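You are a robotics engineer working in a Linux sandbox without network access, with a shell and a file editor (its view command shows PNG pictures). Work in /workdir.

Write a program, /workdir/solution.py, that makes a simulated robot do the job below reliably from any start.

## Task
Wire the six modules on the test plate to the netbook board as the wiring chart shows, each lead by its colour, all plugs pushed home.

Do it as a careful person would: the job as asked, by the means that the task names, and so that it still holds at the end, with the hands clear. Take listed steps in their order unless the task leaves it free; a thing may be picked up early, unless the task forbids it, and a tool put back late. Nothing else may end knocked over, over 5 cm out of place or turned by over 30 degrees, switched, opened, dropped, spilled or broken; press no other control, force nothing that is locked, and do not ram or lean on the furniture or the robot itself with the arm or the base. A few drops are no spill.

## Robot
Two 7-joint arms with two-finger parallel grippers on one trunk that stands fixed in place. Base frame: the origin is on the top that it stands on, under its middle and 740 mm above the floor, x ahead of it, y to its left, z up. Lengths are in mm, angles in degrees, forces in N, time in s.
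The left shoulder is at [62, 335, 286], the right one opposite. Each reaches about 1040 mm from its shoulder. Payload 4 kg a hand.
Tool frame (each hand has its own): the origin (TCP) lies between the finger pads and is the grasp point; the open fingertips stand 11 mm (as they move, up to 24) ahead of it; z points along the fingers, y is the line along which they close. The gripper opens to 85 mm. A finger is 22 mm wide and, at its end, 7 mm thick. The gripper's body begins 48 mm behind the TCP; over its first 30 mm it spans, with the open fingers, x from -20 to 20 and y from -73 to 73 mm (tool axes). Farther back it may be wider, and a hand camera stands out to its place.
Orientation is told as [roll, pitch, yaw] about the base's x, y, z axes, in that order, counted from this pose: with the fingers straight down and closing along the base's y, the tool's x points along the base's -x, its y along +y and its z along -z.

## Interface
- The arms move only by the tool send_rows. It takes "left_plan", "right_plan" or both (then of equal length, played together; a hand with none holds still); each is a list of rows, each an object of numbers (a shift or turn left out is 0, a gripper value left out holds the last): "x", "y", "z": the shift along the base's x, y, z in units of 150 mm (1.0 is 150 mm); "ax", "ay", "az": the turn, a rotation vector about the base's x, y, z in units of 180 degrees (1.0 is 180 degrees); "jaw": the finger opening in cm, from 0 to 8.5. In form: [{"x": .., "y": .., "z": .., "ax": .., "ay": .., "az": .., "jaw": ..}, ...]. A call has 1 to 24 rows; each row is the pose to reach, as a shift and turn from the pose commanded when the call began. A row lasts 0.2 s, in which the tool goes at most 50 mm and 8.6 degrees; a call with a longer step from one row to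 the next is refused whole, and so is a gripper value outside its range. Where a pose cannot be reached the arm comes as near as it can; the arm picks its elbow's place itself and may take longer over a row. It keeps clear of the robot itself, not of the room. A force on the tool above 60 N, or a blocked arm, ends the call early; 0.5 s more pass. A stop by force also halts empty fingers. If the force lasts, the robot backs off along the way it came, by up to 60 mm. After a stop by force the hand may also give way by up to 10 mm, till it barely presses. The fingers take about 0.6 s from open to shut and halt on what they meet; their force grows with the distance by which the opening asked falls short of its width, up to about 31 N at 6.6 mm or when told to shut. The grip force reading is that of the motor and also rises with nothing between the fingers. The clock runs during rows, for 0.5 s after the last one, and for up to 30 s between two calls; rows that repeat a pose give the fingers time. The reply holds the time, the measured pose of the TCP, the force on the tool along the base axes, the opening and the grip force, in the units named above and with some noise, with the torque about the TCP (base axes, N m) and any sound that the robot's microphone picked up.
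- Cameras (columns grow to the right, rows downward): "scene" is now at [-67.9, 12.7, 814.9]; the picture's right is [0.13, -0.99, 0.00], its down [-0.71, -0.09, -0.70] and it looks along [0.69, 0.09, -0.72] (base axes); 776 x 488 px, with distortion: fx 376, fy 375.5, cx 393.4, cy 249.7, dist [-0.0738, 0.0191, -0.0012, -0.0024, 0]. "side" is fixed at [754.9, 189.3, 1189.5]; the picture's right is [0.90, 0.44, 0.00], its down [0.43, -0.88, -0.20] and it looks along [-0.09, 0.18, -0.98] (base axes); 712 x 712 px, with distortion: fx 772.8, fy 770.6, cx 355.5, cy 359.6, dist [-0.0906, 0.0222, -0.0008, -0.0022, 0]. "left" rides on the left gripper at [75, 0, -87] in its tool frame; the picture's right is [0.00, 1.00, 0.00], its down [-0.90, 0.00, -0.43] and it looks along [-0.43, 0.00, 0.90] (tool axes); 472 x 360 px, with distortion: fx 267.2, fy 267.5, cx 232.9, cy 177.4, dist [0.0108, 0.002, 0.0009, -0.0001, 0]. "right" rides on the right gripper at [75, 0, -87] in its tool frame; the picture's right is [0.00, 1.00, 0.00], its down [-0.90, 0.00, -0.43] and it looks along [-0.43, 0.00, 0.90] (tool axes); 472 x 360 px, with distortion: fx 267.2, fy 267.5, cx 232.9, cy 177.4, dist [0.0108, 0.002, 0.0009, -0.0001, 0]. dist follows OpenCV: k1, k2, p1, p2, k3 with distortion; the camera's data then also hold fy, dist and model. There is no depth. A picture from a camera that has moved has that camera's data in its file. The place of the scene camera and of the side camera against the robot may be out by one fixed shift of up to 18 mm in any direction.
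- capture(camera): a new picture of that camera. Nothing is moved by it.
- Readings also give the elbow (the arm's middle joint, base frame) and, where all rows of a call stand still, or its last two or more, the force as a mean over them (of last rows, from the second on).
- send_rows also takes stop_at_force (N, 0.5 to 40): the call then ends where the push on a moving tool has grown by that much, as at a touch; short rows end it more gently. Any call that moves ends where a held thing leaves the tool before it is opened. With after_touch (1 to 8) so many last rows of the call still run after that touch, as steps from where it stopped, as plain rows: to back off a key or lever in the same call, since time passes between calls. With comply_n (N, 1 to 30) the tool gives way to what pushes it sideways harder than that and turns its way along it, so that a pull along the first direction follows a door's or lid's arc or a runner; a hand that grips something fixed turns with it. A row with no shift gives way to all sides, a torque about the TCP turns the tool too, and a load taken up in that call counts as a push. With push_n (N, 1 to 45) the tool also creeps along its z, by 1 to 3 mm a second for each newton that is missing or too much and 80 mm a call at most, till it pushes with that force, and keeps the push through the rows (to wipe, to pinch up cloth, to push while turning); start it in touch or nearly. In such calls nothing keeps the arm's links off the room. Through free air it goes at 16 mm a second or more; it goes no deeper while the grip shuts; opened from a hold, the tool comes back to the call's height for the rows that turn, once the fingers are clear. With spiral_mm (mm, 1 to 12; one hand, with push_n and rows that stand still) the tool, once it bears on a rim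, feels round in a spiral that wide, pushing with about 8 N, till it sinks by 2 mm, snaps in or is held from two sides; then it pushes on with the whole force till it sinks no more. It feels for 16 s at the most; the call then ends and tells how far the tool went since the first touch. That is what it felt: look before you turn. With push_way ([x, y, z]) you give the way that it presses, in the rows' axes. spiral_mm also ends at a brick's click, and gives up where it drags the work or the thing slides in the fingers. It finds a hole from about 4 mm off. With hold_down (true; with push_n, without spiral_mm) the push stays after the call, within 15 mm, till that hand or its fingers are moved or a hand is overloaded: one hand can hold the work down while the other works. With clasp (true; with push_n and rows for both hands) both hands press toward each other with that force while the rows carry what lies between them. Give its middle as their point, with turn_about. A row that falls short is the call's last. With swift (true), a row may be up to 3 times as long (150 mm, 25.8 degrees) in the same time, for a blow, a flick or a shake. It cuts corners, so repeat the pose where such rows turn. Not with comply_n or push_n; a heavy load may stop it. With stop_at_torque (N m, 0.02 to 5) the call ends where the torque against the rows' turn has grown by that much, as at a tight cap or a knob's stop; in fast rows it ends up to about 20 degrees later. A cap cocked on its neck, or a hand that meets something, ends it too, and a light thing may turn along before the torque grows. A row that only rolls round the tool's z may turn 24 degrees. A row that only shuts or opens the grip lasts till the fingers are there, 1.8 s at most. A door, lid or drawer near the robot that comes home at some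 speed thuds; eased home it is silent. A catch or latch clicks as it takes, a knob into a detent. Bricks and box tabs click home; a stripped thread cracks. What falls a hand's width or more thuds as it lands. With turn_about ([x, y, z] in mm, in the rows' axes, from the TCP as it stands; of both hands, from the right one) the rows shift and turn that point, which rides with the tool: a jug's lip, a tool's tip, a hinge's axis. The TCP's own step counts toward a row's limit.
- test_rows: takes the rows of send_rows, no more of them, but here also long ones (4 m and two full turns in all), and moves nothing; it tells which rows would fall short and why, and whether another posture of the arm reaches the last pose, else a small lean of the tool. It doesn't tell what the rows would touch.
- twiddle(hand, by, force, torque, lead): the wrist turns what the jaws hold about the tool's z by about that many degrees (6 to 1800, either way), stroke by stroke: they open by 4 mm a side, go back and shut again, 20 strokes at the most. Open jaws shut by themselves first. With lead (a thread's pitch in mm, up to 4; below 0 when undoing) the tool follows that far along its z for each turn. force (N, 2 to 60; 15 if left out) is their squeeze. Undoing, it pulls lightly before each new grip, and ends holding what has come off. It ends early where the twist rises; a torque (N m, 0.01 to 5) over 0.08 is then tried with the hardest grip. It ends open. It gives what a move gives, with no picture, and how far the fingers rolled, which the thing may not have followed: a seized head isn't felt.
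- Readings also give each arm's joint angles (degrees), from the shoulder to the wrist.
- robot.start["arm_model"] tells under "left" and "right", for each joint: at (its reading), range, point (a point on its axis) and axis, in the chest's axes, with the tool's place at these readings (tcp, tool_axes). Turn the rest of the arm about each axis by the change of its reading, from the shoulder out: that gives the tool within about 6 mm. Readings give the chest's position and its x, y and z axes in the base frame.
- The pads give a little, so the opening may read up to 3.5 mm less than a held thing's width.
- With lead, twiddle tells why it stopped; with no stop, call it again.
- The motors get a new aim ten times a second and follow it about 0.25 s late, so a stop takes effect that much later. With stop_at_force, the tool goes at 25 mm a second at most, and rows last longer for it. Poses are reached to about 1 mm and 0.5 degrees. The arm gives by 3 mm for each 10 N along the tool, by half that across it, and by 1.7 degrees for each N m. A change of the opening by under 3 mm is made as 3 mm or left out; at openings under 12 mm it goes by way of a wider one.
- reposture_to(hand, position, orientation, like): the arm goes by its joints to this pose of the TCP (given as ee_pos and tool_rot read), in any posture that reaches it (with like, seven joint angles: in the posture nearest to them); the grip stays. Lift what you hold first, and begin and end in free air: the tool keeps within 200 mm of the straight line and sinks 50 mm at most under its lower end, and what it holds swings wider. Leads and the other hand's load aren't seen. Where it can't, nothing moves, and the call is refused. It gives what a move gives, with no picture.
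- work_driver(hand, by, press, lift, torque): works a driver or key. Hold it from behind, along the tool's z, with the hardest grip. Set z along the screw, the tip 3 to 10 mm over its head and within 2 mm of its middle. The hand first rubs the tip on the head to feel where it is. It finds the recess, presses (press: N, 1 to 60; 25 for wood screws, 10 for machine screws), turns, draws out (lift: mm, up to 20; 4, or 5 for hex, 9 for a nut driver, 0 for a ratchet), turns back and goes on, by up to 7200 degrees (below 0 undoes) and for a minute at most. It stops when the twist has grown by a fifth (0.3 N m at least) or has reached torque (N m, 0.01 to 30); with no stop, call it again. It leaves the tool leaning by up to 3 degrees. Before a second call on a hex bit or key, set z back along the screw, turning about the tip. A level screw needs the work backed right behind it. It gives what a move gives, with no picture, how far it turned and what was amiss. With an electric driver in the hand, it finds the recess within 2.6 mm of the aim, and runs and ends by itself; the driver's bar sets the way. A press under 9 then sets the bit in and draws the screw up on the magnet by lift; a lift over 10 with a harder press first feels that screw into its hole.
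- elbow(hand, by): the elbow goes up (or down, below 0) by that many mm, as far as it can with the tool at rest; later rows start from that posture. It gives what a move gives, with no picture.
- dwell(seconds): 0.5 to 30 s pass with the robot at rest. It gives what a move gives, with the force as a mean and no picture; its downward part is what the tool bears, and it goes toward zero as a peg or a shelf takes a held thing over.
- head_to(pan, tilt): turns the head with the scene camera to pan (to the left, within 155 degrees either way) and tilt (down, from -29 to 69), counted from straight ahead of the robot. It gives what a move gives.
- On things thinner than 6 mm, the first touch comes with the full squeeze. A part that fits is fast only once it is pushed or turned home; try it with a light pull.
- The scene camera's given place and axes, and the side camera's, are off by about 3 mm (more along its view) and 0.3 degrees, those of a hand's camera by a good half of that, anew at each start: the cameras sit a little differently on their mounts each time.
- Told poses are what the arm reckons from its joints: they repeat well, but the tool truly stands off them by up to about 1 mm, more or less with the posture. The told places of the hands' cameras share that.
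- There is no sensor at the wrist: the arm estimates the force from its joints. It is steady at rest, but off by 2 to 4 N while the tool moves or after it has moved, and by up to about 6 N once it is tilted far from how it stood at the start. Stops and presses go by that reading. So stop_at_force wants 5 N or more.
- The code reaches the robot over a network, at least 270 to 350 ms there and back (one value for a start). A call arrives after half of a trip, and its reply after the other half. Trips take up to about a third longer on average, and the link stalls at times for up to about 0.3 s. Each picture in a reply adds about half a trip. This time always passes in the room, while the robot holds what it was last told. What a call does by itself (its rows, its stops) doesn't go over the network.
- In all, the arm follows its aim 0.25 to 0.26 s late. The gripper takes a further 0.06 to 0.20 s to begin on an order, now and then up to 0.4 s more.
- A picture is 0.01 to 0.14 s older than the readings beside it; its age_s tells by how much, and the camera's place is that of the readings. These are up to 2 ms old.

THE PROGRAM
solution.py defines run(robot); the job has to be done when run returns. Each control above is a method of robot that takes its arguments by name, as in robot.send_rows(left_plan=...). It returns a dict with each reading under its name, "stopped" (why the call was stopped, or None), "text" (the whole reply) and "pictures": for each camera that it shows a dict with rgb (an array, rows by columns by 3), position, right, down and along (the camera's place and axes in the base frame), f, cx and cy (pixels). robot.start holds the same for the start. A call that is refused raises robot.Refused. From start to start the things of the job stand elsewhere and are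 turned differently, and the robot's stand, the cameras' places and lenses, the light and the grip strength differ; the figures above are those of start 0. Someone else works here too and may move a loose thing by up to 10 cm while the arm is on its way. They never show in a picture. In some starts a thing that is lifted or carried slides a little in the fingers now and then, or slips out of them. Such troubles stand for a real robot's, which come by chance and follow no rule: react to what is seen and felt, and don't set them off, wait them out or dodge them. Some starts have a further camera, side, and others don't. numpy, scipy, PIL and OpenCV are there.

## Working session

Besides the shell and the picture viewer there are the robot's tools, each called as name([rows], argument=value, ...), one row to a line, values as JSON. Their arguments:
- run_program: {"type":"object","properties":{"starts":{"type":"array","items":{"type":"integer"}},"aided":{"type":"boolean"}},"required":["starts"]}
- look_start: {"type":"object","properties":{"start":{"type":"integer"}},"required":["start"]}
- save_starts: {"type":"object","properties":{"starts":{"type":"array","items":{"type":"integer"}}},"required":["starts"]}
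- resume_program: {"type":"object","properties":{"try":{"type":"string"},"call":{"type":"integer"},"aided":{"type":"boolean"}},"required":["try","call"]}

Start 0 reads:
clock: 0.0
left_ee_pos: [419.7, 434.6, 296.1]
left_tool_rot: [-0.1, -0.1, -0.1]
left_wrist_force: [0.0, 0.0, 0.0]
left_moment: [0.0, 0.0, 0.0]
left_finger_gap: 85.2
left_grasp_force: 0.1
left_joint angles: [23.0, 12.4, 48.7, 98.4, -9.8, 73.5, -152.1]
left_elbow: [150.1, 300.0, 695.8]
right_ee_pos: [498.8, -335.2, 244.7]
right_tool_rot: [0.0, -0.1, 0.0]
right_wrist_force: [0.0, 0.0, 0.0]
right_moment: [0.0, 0.0, 0.0]
right_finger_gap: 85.2
right_grasp_force: 0.1
right_joint angles: [-44.4, 51.2, -89.4, 90.9, 51.2, 89.0, 134.0]
right_elbow: [283.0, -563.9, 555.0]
chest position: [-0.5, 0.6, 285.8]
chest axes: [[1.0, 0.0004, 0.0], [-0.0004, 1.0, 0.0], [0.0, 0.0, 1.0]]
head pan, tilt: [7.5, 45.7]
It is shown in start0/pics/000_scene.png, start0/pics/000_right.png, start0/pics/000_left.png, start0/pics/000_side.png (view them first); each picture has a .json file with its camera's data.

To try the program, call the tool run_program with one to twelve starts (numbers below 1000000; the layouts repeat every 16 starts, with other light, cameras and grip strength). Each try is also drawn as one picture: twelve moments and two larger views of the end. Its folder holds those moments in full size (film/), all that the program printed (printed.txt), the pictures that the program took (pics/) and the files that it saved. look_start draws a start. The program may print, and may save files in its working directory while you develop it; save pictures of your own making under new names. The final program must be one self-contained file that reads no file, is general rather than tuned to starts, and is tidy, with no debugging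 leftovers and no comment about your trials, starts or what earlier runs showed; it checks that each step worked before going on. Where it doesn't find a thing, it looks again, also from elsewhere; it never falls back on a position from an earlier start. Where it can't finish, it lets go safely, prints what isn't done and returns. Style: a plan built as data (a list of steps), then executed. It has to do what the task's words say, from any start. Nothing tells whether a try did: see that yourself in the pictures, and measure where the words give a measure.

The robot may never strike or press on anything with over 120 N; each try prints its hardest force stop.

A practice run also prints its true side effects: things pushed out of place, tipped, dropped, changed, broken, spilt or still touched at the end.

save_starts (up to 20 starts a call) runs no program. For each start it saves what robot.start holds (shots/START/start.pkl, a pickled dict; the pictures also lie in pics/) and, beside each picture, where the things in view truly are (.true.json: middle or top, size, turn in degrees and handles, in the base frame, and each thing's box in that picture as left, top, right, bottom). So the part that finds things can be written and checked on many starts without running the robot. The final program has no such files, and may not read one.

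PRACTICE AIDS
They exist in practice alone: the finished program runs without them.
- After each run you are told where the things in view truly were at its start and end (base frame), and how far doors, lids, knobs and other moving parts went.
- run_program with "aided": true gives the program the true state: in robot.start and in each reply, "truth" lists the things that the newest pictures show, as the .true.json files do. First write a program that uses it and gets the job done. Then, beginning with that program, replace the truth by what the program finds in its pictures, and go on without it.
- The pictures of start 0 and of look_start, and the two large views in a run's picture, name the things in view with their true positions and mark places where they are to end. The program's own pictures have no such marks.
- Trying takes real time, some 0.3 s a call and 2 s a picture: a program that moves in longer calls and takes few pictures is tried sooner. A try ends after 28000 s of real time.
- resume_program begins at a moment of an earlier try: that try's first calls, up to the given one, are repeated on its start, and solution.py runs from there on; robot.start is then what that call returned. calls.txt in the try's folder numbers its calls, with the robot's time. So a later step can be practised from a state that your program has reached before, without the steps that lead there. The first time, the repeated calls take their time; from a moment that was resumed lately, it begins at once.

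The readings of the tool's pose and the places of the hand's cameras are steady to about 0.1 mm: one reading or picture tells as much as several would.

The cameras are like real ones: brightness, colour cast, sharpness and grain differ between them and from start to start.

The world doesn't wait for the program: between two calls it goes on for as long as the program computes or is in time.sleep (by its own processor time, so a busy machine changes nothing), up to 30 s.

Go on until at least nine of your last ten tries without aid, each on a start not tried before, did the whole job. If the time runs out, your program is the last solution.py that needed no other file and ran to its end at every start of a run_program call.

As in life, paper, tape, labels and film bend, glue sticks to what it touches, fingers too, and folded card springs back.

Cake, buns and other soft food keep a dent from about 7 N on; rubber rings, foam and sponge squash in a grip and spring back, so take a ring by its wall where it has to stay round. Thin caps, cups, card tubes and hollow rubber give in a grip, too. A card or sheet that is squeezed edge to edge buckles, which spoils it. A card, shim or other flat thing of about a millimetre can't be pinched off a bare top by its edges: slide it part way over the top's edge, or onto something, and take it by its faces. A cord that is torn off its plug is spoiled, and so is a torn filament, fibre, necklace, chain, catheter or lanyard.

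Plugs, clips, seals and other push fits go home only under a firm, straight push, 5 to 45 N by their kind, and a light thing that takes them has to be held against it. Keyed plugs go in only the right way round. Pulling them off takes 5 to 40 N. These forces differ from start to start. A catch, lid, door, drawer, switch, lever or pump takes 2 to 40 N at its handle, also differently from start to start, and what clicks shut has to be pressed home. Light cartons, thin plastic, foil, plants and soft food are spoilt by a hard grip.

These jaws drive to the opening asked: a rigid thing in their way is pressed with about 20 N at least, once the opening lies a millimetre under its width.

```bash
cd /workdir; ls -laR . | head -50; for f in start0/pics/*.json; do echo $f; cat $f; echo; done; nproc; free -g; python3 -V; pip list 2>/dev/null | head -50
```

```text
.:
total 16
drwxr-xr-x  4 agent agent 4096 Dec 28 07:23 .
drwxr-xr-x 22 root  root  4096 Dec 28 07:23 ..
drwxr-xr-x  2 agent agent 4096 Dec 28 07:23 pics
drwxr-xr-x  3 agent agent 4096 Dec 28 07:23 start0

./pics:
total 8
drwxr-xr-x 2 agent agent 4096 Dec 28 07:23 .
drwxr-xr-x 4 agent agent 4096 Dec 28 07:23 ..

./start0:
total 12
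drwxr-xr-x 3 agent agent 4096 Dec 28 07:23 .
drwxr-xr-x 4 agent agent 4096 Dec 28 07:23 ..
drwxr-xr-x 2 agent agent 4096 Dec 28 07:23 pics

./start0/pics:
total 1712
drwxr-xr-x 2 agent agent   4096 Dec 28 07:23 .
drwxr-xr-x 3 agent agent   4096 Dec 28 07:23 ..
-rw-r--r-- 1 agent agent    270 Jan  1  1970 000_left.json
-rw-r--r-- 1 agent agent 280242 Jan  1  1970 000_left.png
-rw-r--r-- 1 agent agent    272 Jan  1  1970 000_right.json
-rw-r--r-- 1 agent agent 226889 Jan  1  1970 000_right.png
-rw-r--r-- 1 agent agent    274 Jan  1  1970 000_scene.json
-rw-r--r-- 1 agent agent 516728 Jan  1  1970 000_scene.png
-rw-r--r-- 1 agent agent    275 Jan  1  1970 000_side.json
-rw-r--r-- 1 agent agent 694920 Jan  1  1970 000_side.png
start0/pics/000_left.json
{"position": [344.3, 434.8, 384.1], "right": [0.0006, 1.0, -0.0026], "down": [0.9025, 0.0006, 0.4307], "along": [0.4307, -0.0026, -0.9025], "f": 267.2, "cx": 232.9, "cy": 177.4, "fy": 267.5, "dist": [0.0108, 0.002, 0.0009, -0.0001, 0], "model": "radial", "age_s": 0.095}
start0/pics/000_right.json
{"position": [423.9, -335.8, 332.1], "right": [-0.0006, 1.0, -0.0015], "down": [0.9025, 0.0012, 0.4309], "along": [0.4309, -0.0011, -0.9025], "f": 267.2, "cx": 232.9, "cy": 177.4, "fy": 267.5, "dist": [0.0108, 0.002, 0.0009, -0.0001, 0], "model": "radial", "age_s": 0.095}
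start0/pics/000_scene.json
{"position": [-67.9, 12.7, 814.9], "right": [0.1315, -0.9913, 0.0], "down": [-0.7097, -0.0942, -0.6982], "along": [0.6921, 0.0918, -0.7159], "f": 376.0, "cx": 393.4, "cy": 249.7, "fy": 375.5, "dist": [-0.0738, 0.0191, -0.0012, -0.0024, 0], "model": "radial", "age_s": 0.079}
start0/pics/000_side.json
{"position": [754.9, 189.3, 1189.5], "right": [0.8964, 0.4433, 0.0], "down": [0.4343, -0.8781, -0.2006], "along": [-0.0889, 0.1798, -0.9797], "f": 772.8, "cx": 355.5, "cy": 359.6, "fy": 770.6, "dist": [-0.0906, 0.0222, -0.0008, -0.0022, 0], "model": "radial", "age_s": 0.086}
2
               total        used        free      shared  buff/cache   available
Mem:               3           0           3           0           0           3
Swap:              0           0           0
Python 3.13.15
```

View /workdir/start0/pics/000_scene.png

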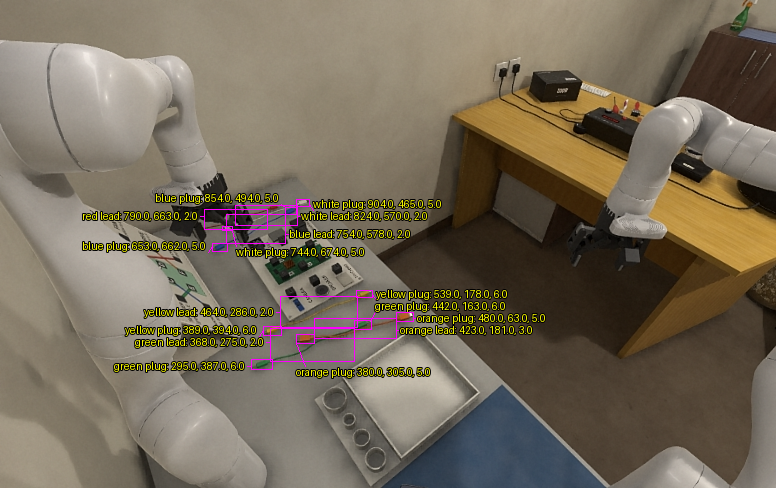

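View /workdir/start0/pics/000_right.png

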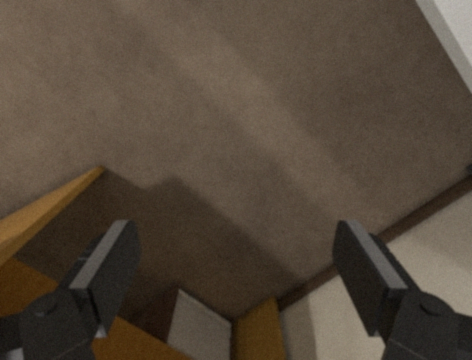

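View /workdir/start0/pics/000_left.png

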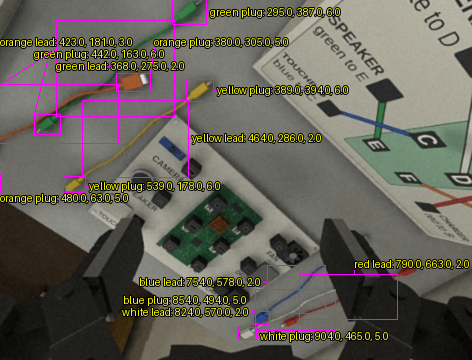

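View /workdir/start0/pics/000_side.png

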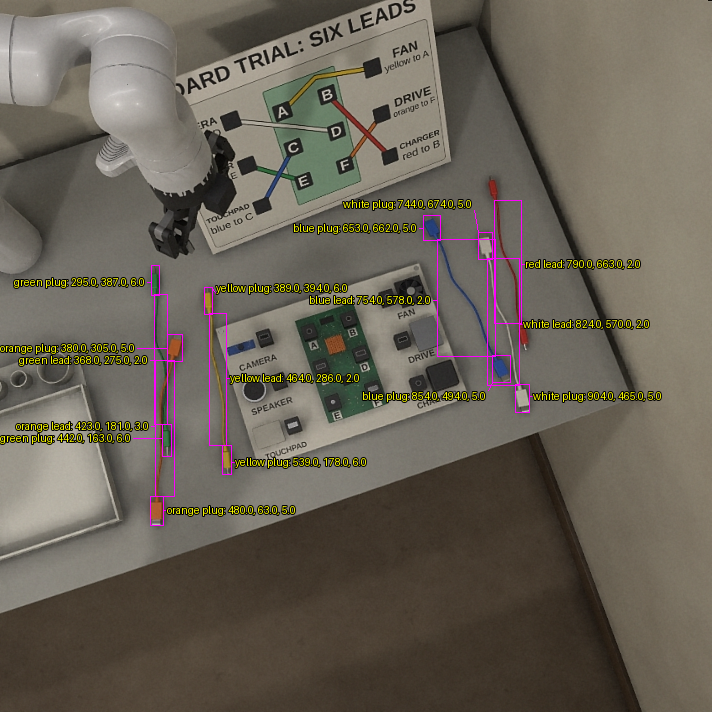

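save_starts(starts=[0,1,2,3,4,5,6,7,8,9,10,11,12,13,14,15])

```text
shots/0: start.pkl, pics/000_scene.true.json, pics/000_right.true.json, pics/000_left.true.json, pics/000_side.true.json
shots/1: start.pkl, pics/000_scene.true.json, pics/000_right.true.json, pics/000_left.true.json, pics/000_side.true.json
shots/2: start.pkl, pics/000_scene.true.json, pics/000_right.true.json, pics/000_left.true.json, pics/000_side.true.json
shots/3: start.pkl, pics/000_scene.true.json, pics/000_right.true.json, pics/000_left.true.json, pics/000_side.true.json
shots/4: start.pkl, pics/000_scene.true.json, pics/000_right.true.json, pics/000_left.true.json, pics/000_side.true.json
shots/5: start.pkl, pics/000_scene.true.json, pics/000_right.true.json, pics/000_left.true.json, pics/000_side.true.json
shots/6: start.pkl, pics/000_scene.true.json, pics/000_right.true.json, pics/000_left.true.json, pics/000_side.true.json
shots/7: start.pkl, pics/000_scene.true.json, pics/000_right.true.json, pics/000_left.true.json, pics/000_side.true.json
shots/8: start.pkl, pics/000_scene.true.json, pics/000_right.true.json, pics/000_left.true.json, pics/000_side.true.json
shots/9: start.pkl, pics/000_scene.true.json, pics/000_right.true.json, pics/000_left.true.json, pics/000_side.true.json
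shots/10: start.pkl, pics/000_scene.true.json, pics/000_right.true.json, pics/000_left.true.json, pics/000_side.true.json
shots/11: start.pkl, pics/000_scene.true.json, pics/000_right.true.json, pics/000_left.true.json, pics/000_side.true.json
shots/12: start.pkl, pics/000_scene.true.json, pics/000_right.true.json, pics/000_left.true.json, pics/000_side.true.json
shots/13: start.pkl, pics/000_scene.true.json, pics/000_right.true.json, pics/000_left.true.json, pics/000_side.true.json
shots/14: start.pkl, pics/000_scene.true.json, pics/000_right.true.json, pics/000_left.true.json, pics/000_side.true.json
shots/15: start.pkl, pics/000_scene.true.json, pics/000_right.true.json, pics/000_left.true.json, pics/000_side.true.json
```

```bash
cd /workdir; cat shots/0/pics/000_side.true.json; echo; python3 -c "
import pickle
d=pickle.load(open('shots/0/start.pkl','rb'))
for k,v in d.items():
    if k=='pictures':
        for c,p in v.items(): print(c,{a:(b if a!='rgb' else b.shape) for a,b in p.items()})
    else: print(k,':',v)
"
```

```text
{"time_s": 0.0, "things": [{"name": "white lead", "centre": [824.0, 570.0, 2.0], "corners": [[759.0, 654.0, 5.0], [889.0, 484.0, 5.0], [889.0, 484.0, 5.0], [759.0, 654.0, 5.0]], "top_z": 5.0, "box": [487, 258, 519, 385]}, {"name": "white plug", "centre": [904.0, 465.0, 5.0], "size": [17.0, 9.0, 35.0], "yaw": 37.0, "tilt": 90, "foot_top_z": [0.0, 9.0], "box": [515, 384, 529, 412]}, {"name": "white plug", "centre": [744.0, 674.0, 5.0], "size": [17.0, 9.0, 35.0], "yaw": 37.0, "tilt": 90, "foot_top_z": [0.0, 9.0], "box": [478, 232, 492, 259]}, {"name": "green lead", "centre": [368.0, 275.0, 2.0], "corners": [[309.0, 364.0, 6.0], [427.0, 186.0, 6.0], [427.0, 186.0, 6.0], [309.0, 364.0, 6.0]], "top_z": 6.0, "box": [154, 294, 167, 424]}, {"name":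 "green plug", "centre": [442.0, 163.0, 6.0], "size": [11.0, 11.0, 40.0], "yaw": 33.0, "tilt": 90, "foot_top_z": [0.0, 11.0], "box": [162, 424, 171, 456]}, {"name": "green plug", "centre": [295.0, 387.0, 6.0], "size": [11.0, 11.0, 40.0], "yaw": 32.0, "tilt": 90, "foot_top_z": [0.0, 11.0], "box": [151, 265, 159, 295]}, {"name": "blue lead", "centre": [754.0, 578.0, 2.0], "corners": [[671.0, 646.0, 5.0], [671.0, 646.0, 5.0], [836.0, 509.0, 5.0], [836.0, 509.0, 5.0]], "top_z": 5.0, "box": [437, 239, 495, 356]}, {"name": "blue plug", "centre": [854.0, 494.0, 5.0], "size": [17.0, 9.0, 35.0], "yaw": 50.0, "tilt": 90, "foot_top_z": [0.0, 9.0], "box": [492, 355, 510, 382]}, {"name": "blue plug", "centre": [653.0, 662.0, 5.0], "size": [17.0, 9.0, 35.0], "yaw": 50.0, "tilt": 90, "foot_top_z": [0.0, 9.0], "box": [423, 215, 440, 240]}, {"name": "yellow lead", "centre": [464.0, 286.0, 2.0], "corners": [[403.0, 374.0, 6.0], [525.0, 198.0, 6.0], [525.0, 198.0, 6.0], [403.0, 374.0, 6.0]], "top_z": 6.0, "box": [209, 313, 226, 445]}, {"name": "yellow plug", "centre": [539.0, 178.0, 6.0], "size": [11.0, 11.0, 36.0], "yaw": 35.0, "tilt": 90, "foot_top_z": [0.0, 11.0], "box": [222, 445, 231, 474]}, {"name": "yellow plug", "centre": [389.0, 394.0, 6.0], "size": [11.0, 11.0, 36.0], "yaw": 35.0, "tilt": 90, "foot_top_z": [0.0, 11.0], "box": [204, 287, 212, 314]}, {"name": "orange lead", "centre": [423.0, 181.0, 3.0], "corners": [[386.0, 281.0, 6.0], [468.0, 84.0, 5.0], [468.0, 84.0, 5.0], [386.0, 281.0, 6.0]], "top_z": 6.0, "box": [155, 360, 174, 496]}, {"name": "orange plug", "centre": [480.0, 63.0, 5.0], "size": [17.0, 9.0, 35.0], "yaw": 28.0, "tilt": 90, "foot_top_z": [0.0, 9.0], "box": [150, 496, 163, 525]}, {"name": "orange plug", "centre": [380.0, 305.0, 5.0], "size": [17.0, 9.0, 35.0], "yaw":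 14.0, "tilt": 88, "foot_top_z": [0.0, 10.0], "box": [167, 334, 182, 361]}, {"name": "red lead", "centre": [790.0, 663.0, 2.0], "corners": [[729.0, 751.0, 6.0], [851.0, 575.0, 6.0], [851.0, 575.0, 6.0], [729.0, 751.0, 6.0]], "top_z": 6.0, "box": [494, 200, 521, 323]}]}
stopped : None
text : clock: 0.0
left_ee_pos: [419.7, 434.6, 296.1]
left_tool_rot: [-0.1, -0.1, -0.1]
left_wrist_force: [0.0, 0.0, 0.0]
left_moment: [0.0, 0.0, 0.0]
left_finger_gap: 85.2
left_grasp_force: 0.1
left_joint angles: [23.0, 12.4, 48.7, 98.4, -9.8, 73.5, -152.1]
left_elbow: [150.1, 300.0, 695.8]
right_ee_pos: [498.8, -335.2, 244.7]
right_tool_rot: [0.0, -0.1, 0.0]
right_wrist_force: [0.0, 0.0, 0.0]
right_moment: [0.0, 0.0, 0.0]
right_finger_gap: 85.2
right_grasp_force: 0.1
right_joint angles: [-44.4, 51.2, -89.4, 90.9, 51.2, 89.0, 134.0]
right_elbow: [283.0, -563.9, 555.0]
chest position: [-0.5, 0.6, 285.8]
chest axes: [[1.0, 0.0004, 0.0], [-0.0004, 1.0, 0.0], [0.0, 0.0, 1.0]]
head pan, tilt: [7.5, 45.7]
clock : 0.0
left_ee_pos : [419.7, 434.6, 296.1]
left_tool_rot : [-0.1, -0.1, -0.1]
left_wrist_force : [0.0, 0.0, 0.0]
left_moment : [0.0, 0.0, 0.0]
left_finger_gap : 85.2
left_grasp_force : 0.1
left_joint angles : [23.0, 12.4, 48.7, 98.4, -9.8, 73.5, -152.1]
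left_elbow : [150.1, 300.0, 695.8]
right_ee_pos : [498.8, -335.2, 244.7]
right_tool_rot : [0.0, -0.1, 0.0]
right_wrist_force : [0.0, 0.0, 0.0]
right_moment : [0.0, 0.0, 0.0]
right_finger_gap : 85.2
right_grasp_force : 0.1
right_joint angles : [-44.4, 51.2, -89.4, 90.9, 51.2, 89.0, 134.0]
right_elbow : [283.0, -563.9, 555.0]
chest position : [-0.5, 0.6, 285.8]
chest axes : [[1.0, 0.0004, 0.0], [-0.0004, 1.0, 0.0], [0.0, 0.0, 1.0]]
head pan, tilt : [7.5, 45.7]
scene {'position': array([-67.9,  12.7, 814.9]), 'right': array([ 0.1315, -0.9913,  0.    ]), 'down': array([-0.7097, -0.0942, -0.6982]), 'along': array([ 0.6921,  0.0918, -0.7159]), 'f': 376.0, 'cx': 393.4, 'cy': 249.7, 'fy': 375.5, 'dist': array([-0.0738,  0.0191, -0.0012, -0.0024,  0.    ]), 'model': 'radial', 'age_s': 0.079, 'rgb': (488, 776, 3)}
right {'position': array([ 423.9, -335.8,  332.1]), 'right': array([-6.0e-04,  1.0e+00, -1.5e-03]), 'down': array([0.9025, 0.0012, 0.4309]), 'along': array([ 0.4309, -0.0011, -0.9025]), 'f': 267.2, 'cx': 232.9, 'cy': 177.4, 'fy': 267.5, 'dist': array([ 0.0108,  0.002 ,  0.0009, -0.0001,  0.    ]), 'model': 'radial', 'age_s': 0.095, 'rgb': (360, 472, 3)}
left {'position': array([344.3, 434.8, 384.1]), 'right': array([ 6.0e-04,  1.0e+00, -2.6e-03]), 'down': array([9.025e-01, 6.000e-04, 4.307e-01]), 'along': array([ 0.4307, -0.0026, -0.9025]), 'f': 267.2, 'cx': 232.9, 'cy': 177.4, 'fy': 267.5, 'dist': array([ 0.0108,  0.002 ,  0.0009, -0.0001,  0.    ]), 'model': 'radial', 'age_s': 0.095, 'rgb': (360, 472, 3)}
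side {'position': array([ 754.9,  189.3, 1189.5]), 'right': array([0.8964, 0.4433, 0.    ]), 'down': array([ 0.4343, -0.8781, -0.2006]), 'along': array([-0.0889,  0.1798, -0.9797]), 'f': 772.8, 'cx': 355.5, 'cy': 359.6, 'fy': 770.6, 'dist': array([-0.0906,  0.0222, -0.0008, -0.0022,  0.    ]), 'model': 'radial', 'age_s': 0.086, 'rgb': (712, 712, 3)}
arm_model : {'left': {'at': [23.0, 12.39, 48.7, 98.42, -9.75, 73.53, -152.08], 'range': [[-175.0, 175.0], [-126.0, 126.0], [-175.0, 175.0], [2.0, 145.0], [-175.0, 175.0], [-117.0, 117.0], [-175.0, 175.0]], 'point': [[60.0, 330.0, -128.3], [62.1, 334.9, 0.0], [106.1, 323.2, 205.5], [150.3, 299.8, 410.0], [329.8, 387.3, 349.9], [419.8, 434.5, 319.9], [420.0, 434.2, 152.5]], 'axis': [[0.0, 0.0, -1.0], [0.3908, 0.9205, 0.0], [0.1974, -0.0838, 0.9767], [-0.4175, 0.8943, 0.1611], [0.8485, 0.4471, -0.2831], [-0.4665, 0.8845, -0.0013], [0.0009, -0.001, -1.0]], 'slides': [False, False, False, False, False, False, False], 'tcp': [420.2, 434.1, 10.4], 'tool_axes': [[-1.0, 0.0019, -0.0009], [0.0019, 1.0, -0.001], [0.0009, -0.001, -1.0]]}, 'right': {'at': [-44.38, 51.16, -89.41, 90.85, 51.2, 88.96, 134.04], 'range': [[-175.0, 175.0], [-126.0, 126.0], [-175.0, 175.0], [2.0, 145.0], [-175.0, 175.0], [-117.0, 117.0], [-175.0, 175.0]], 'point': [[60.0, -330.0, -128.3], [56.2, -333.8, 0.0], [168.9, -453.0, 132.0], [283.2, -564.8, 268.9], [425.4, -412.3, 270.2], [498.9, -336.1, 268.4], [499.0, -335.9, 100.9]], 'axis': [[0.0, 0.0, 1.0], [0.6995, 0.7147, 0.0], [-0.5566, 0.5448, -0.6272], [-0.4409, 0.4461, 0.7788], [-0.6957, -0.7181, 0.0174], [-0.7182, 0.6958, -0.0006], [-0.001, -0.0001, 1.0]], 'slides': [False, False, False, False, False, False, False], 'tcp': [499.1, -335.9, -41.1], 'tool_axes': [[-1.0, 0.0008, -0.001], [0.0008, 1.0, 0.0001], [0.001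, 0.0001, -1.0]]}}
```

```bash
cd /workdir; mkdir -p v; python3 -c "
import cv2,numpy as np
for g in range(2):
    ims=[cv2.imread(f'shots/{i}/pics/000_scene.png') for i in range(g*8,g*8+8)]
    print([i.shape for i in ims])
    ims=[cv2.resize(i,(776,488)) for i in ims]
    for k,i in enumerate(ims): cv2.putText(i,str(g*8+k),(10,30),0,1,(0,0,255),2)
    cv2.imwrite(f'v/scene{g}.png',np.vstack([np.hstack(ims[r*2:r*2+2]) for r in range(4)]))
"
```

```text
[(488, 776, 3), (488, 776, 3), (488, 776, 3), (488, 776, 3), (488, 776, 3), (488, 776, 3), (488, 776, 3), (488, 776, 3)]
[(488, 776, 3), (488, 776, 3), (488, 776, 3), (488, 776, 3), (488, 776, 3), (488, 776, 3), (488, 776, 3), (488, 776, 3)]
```

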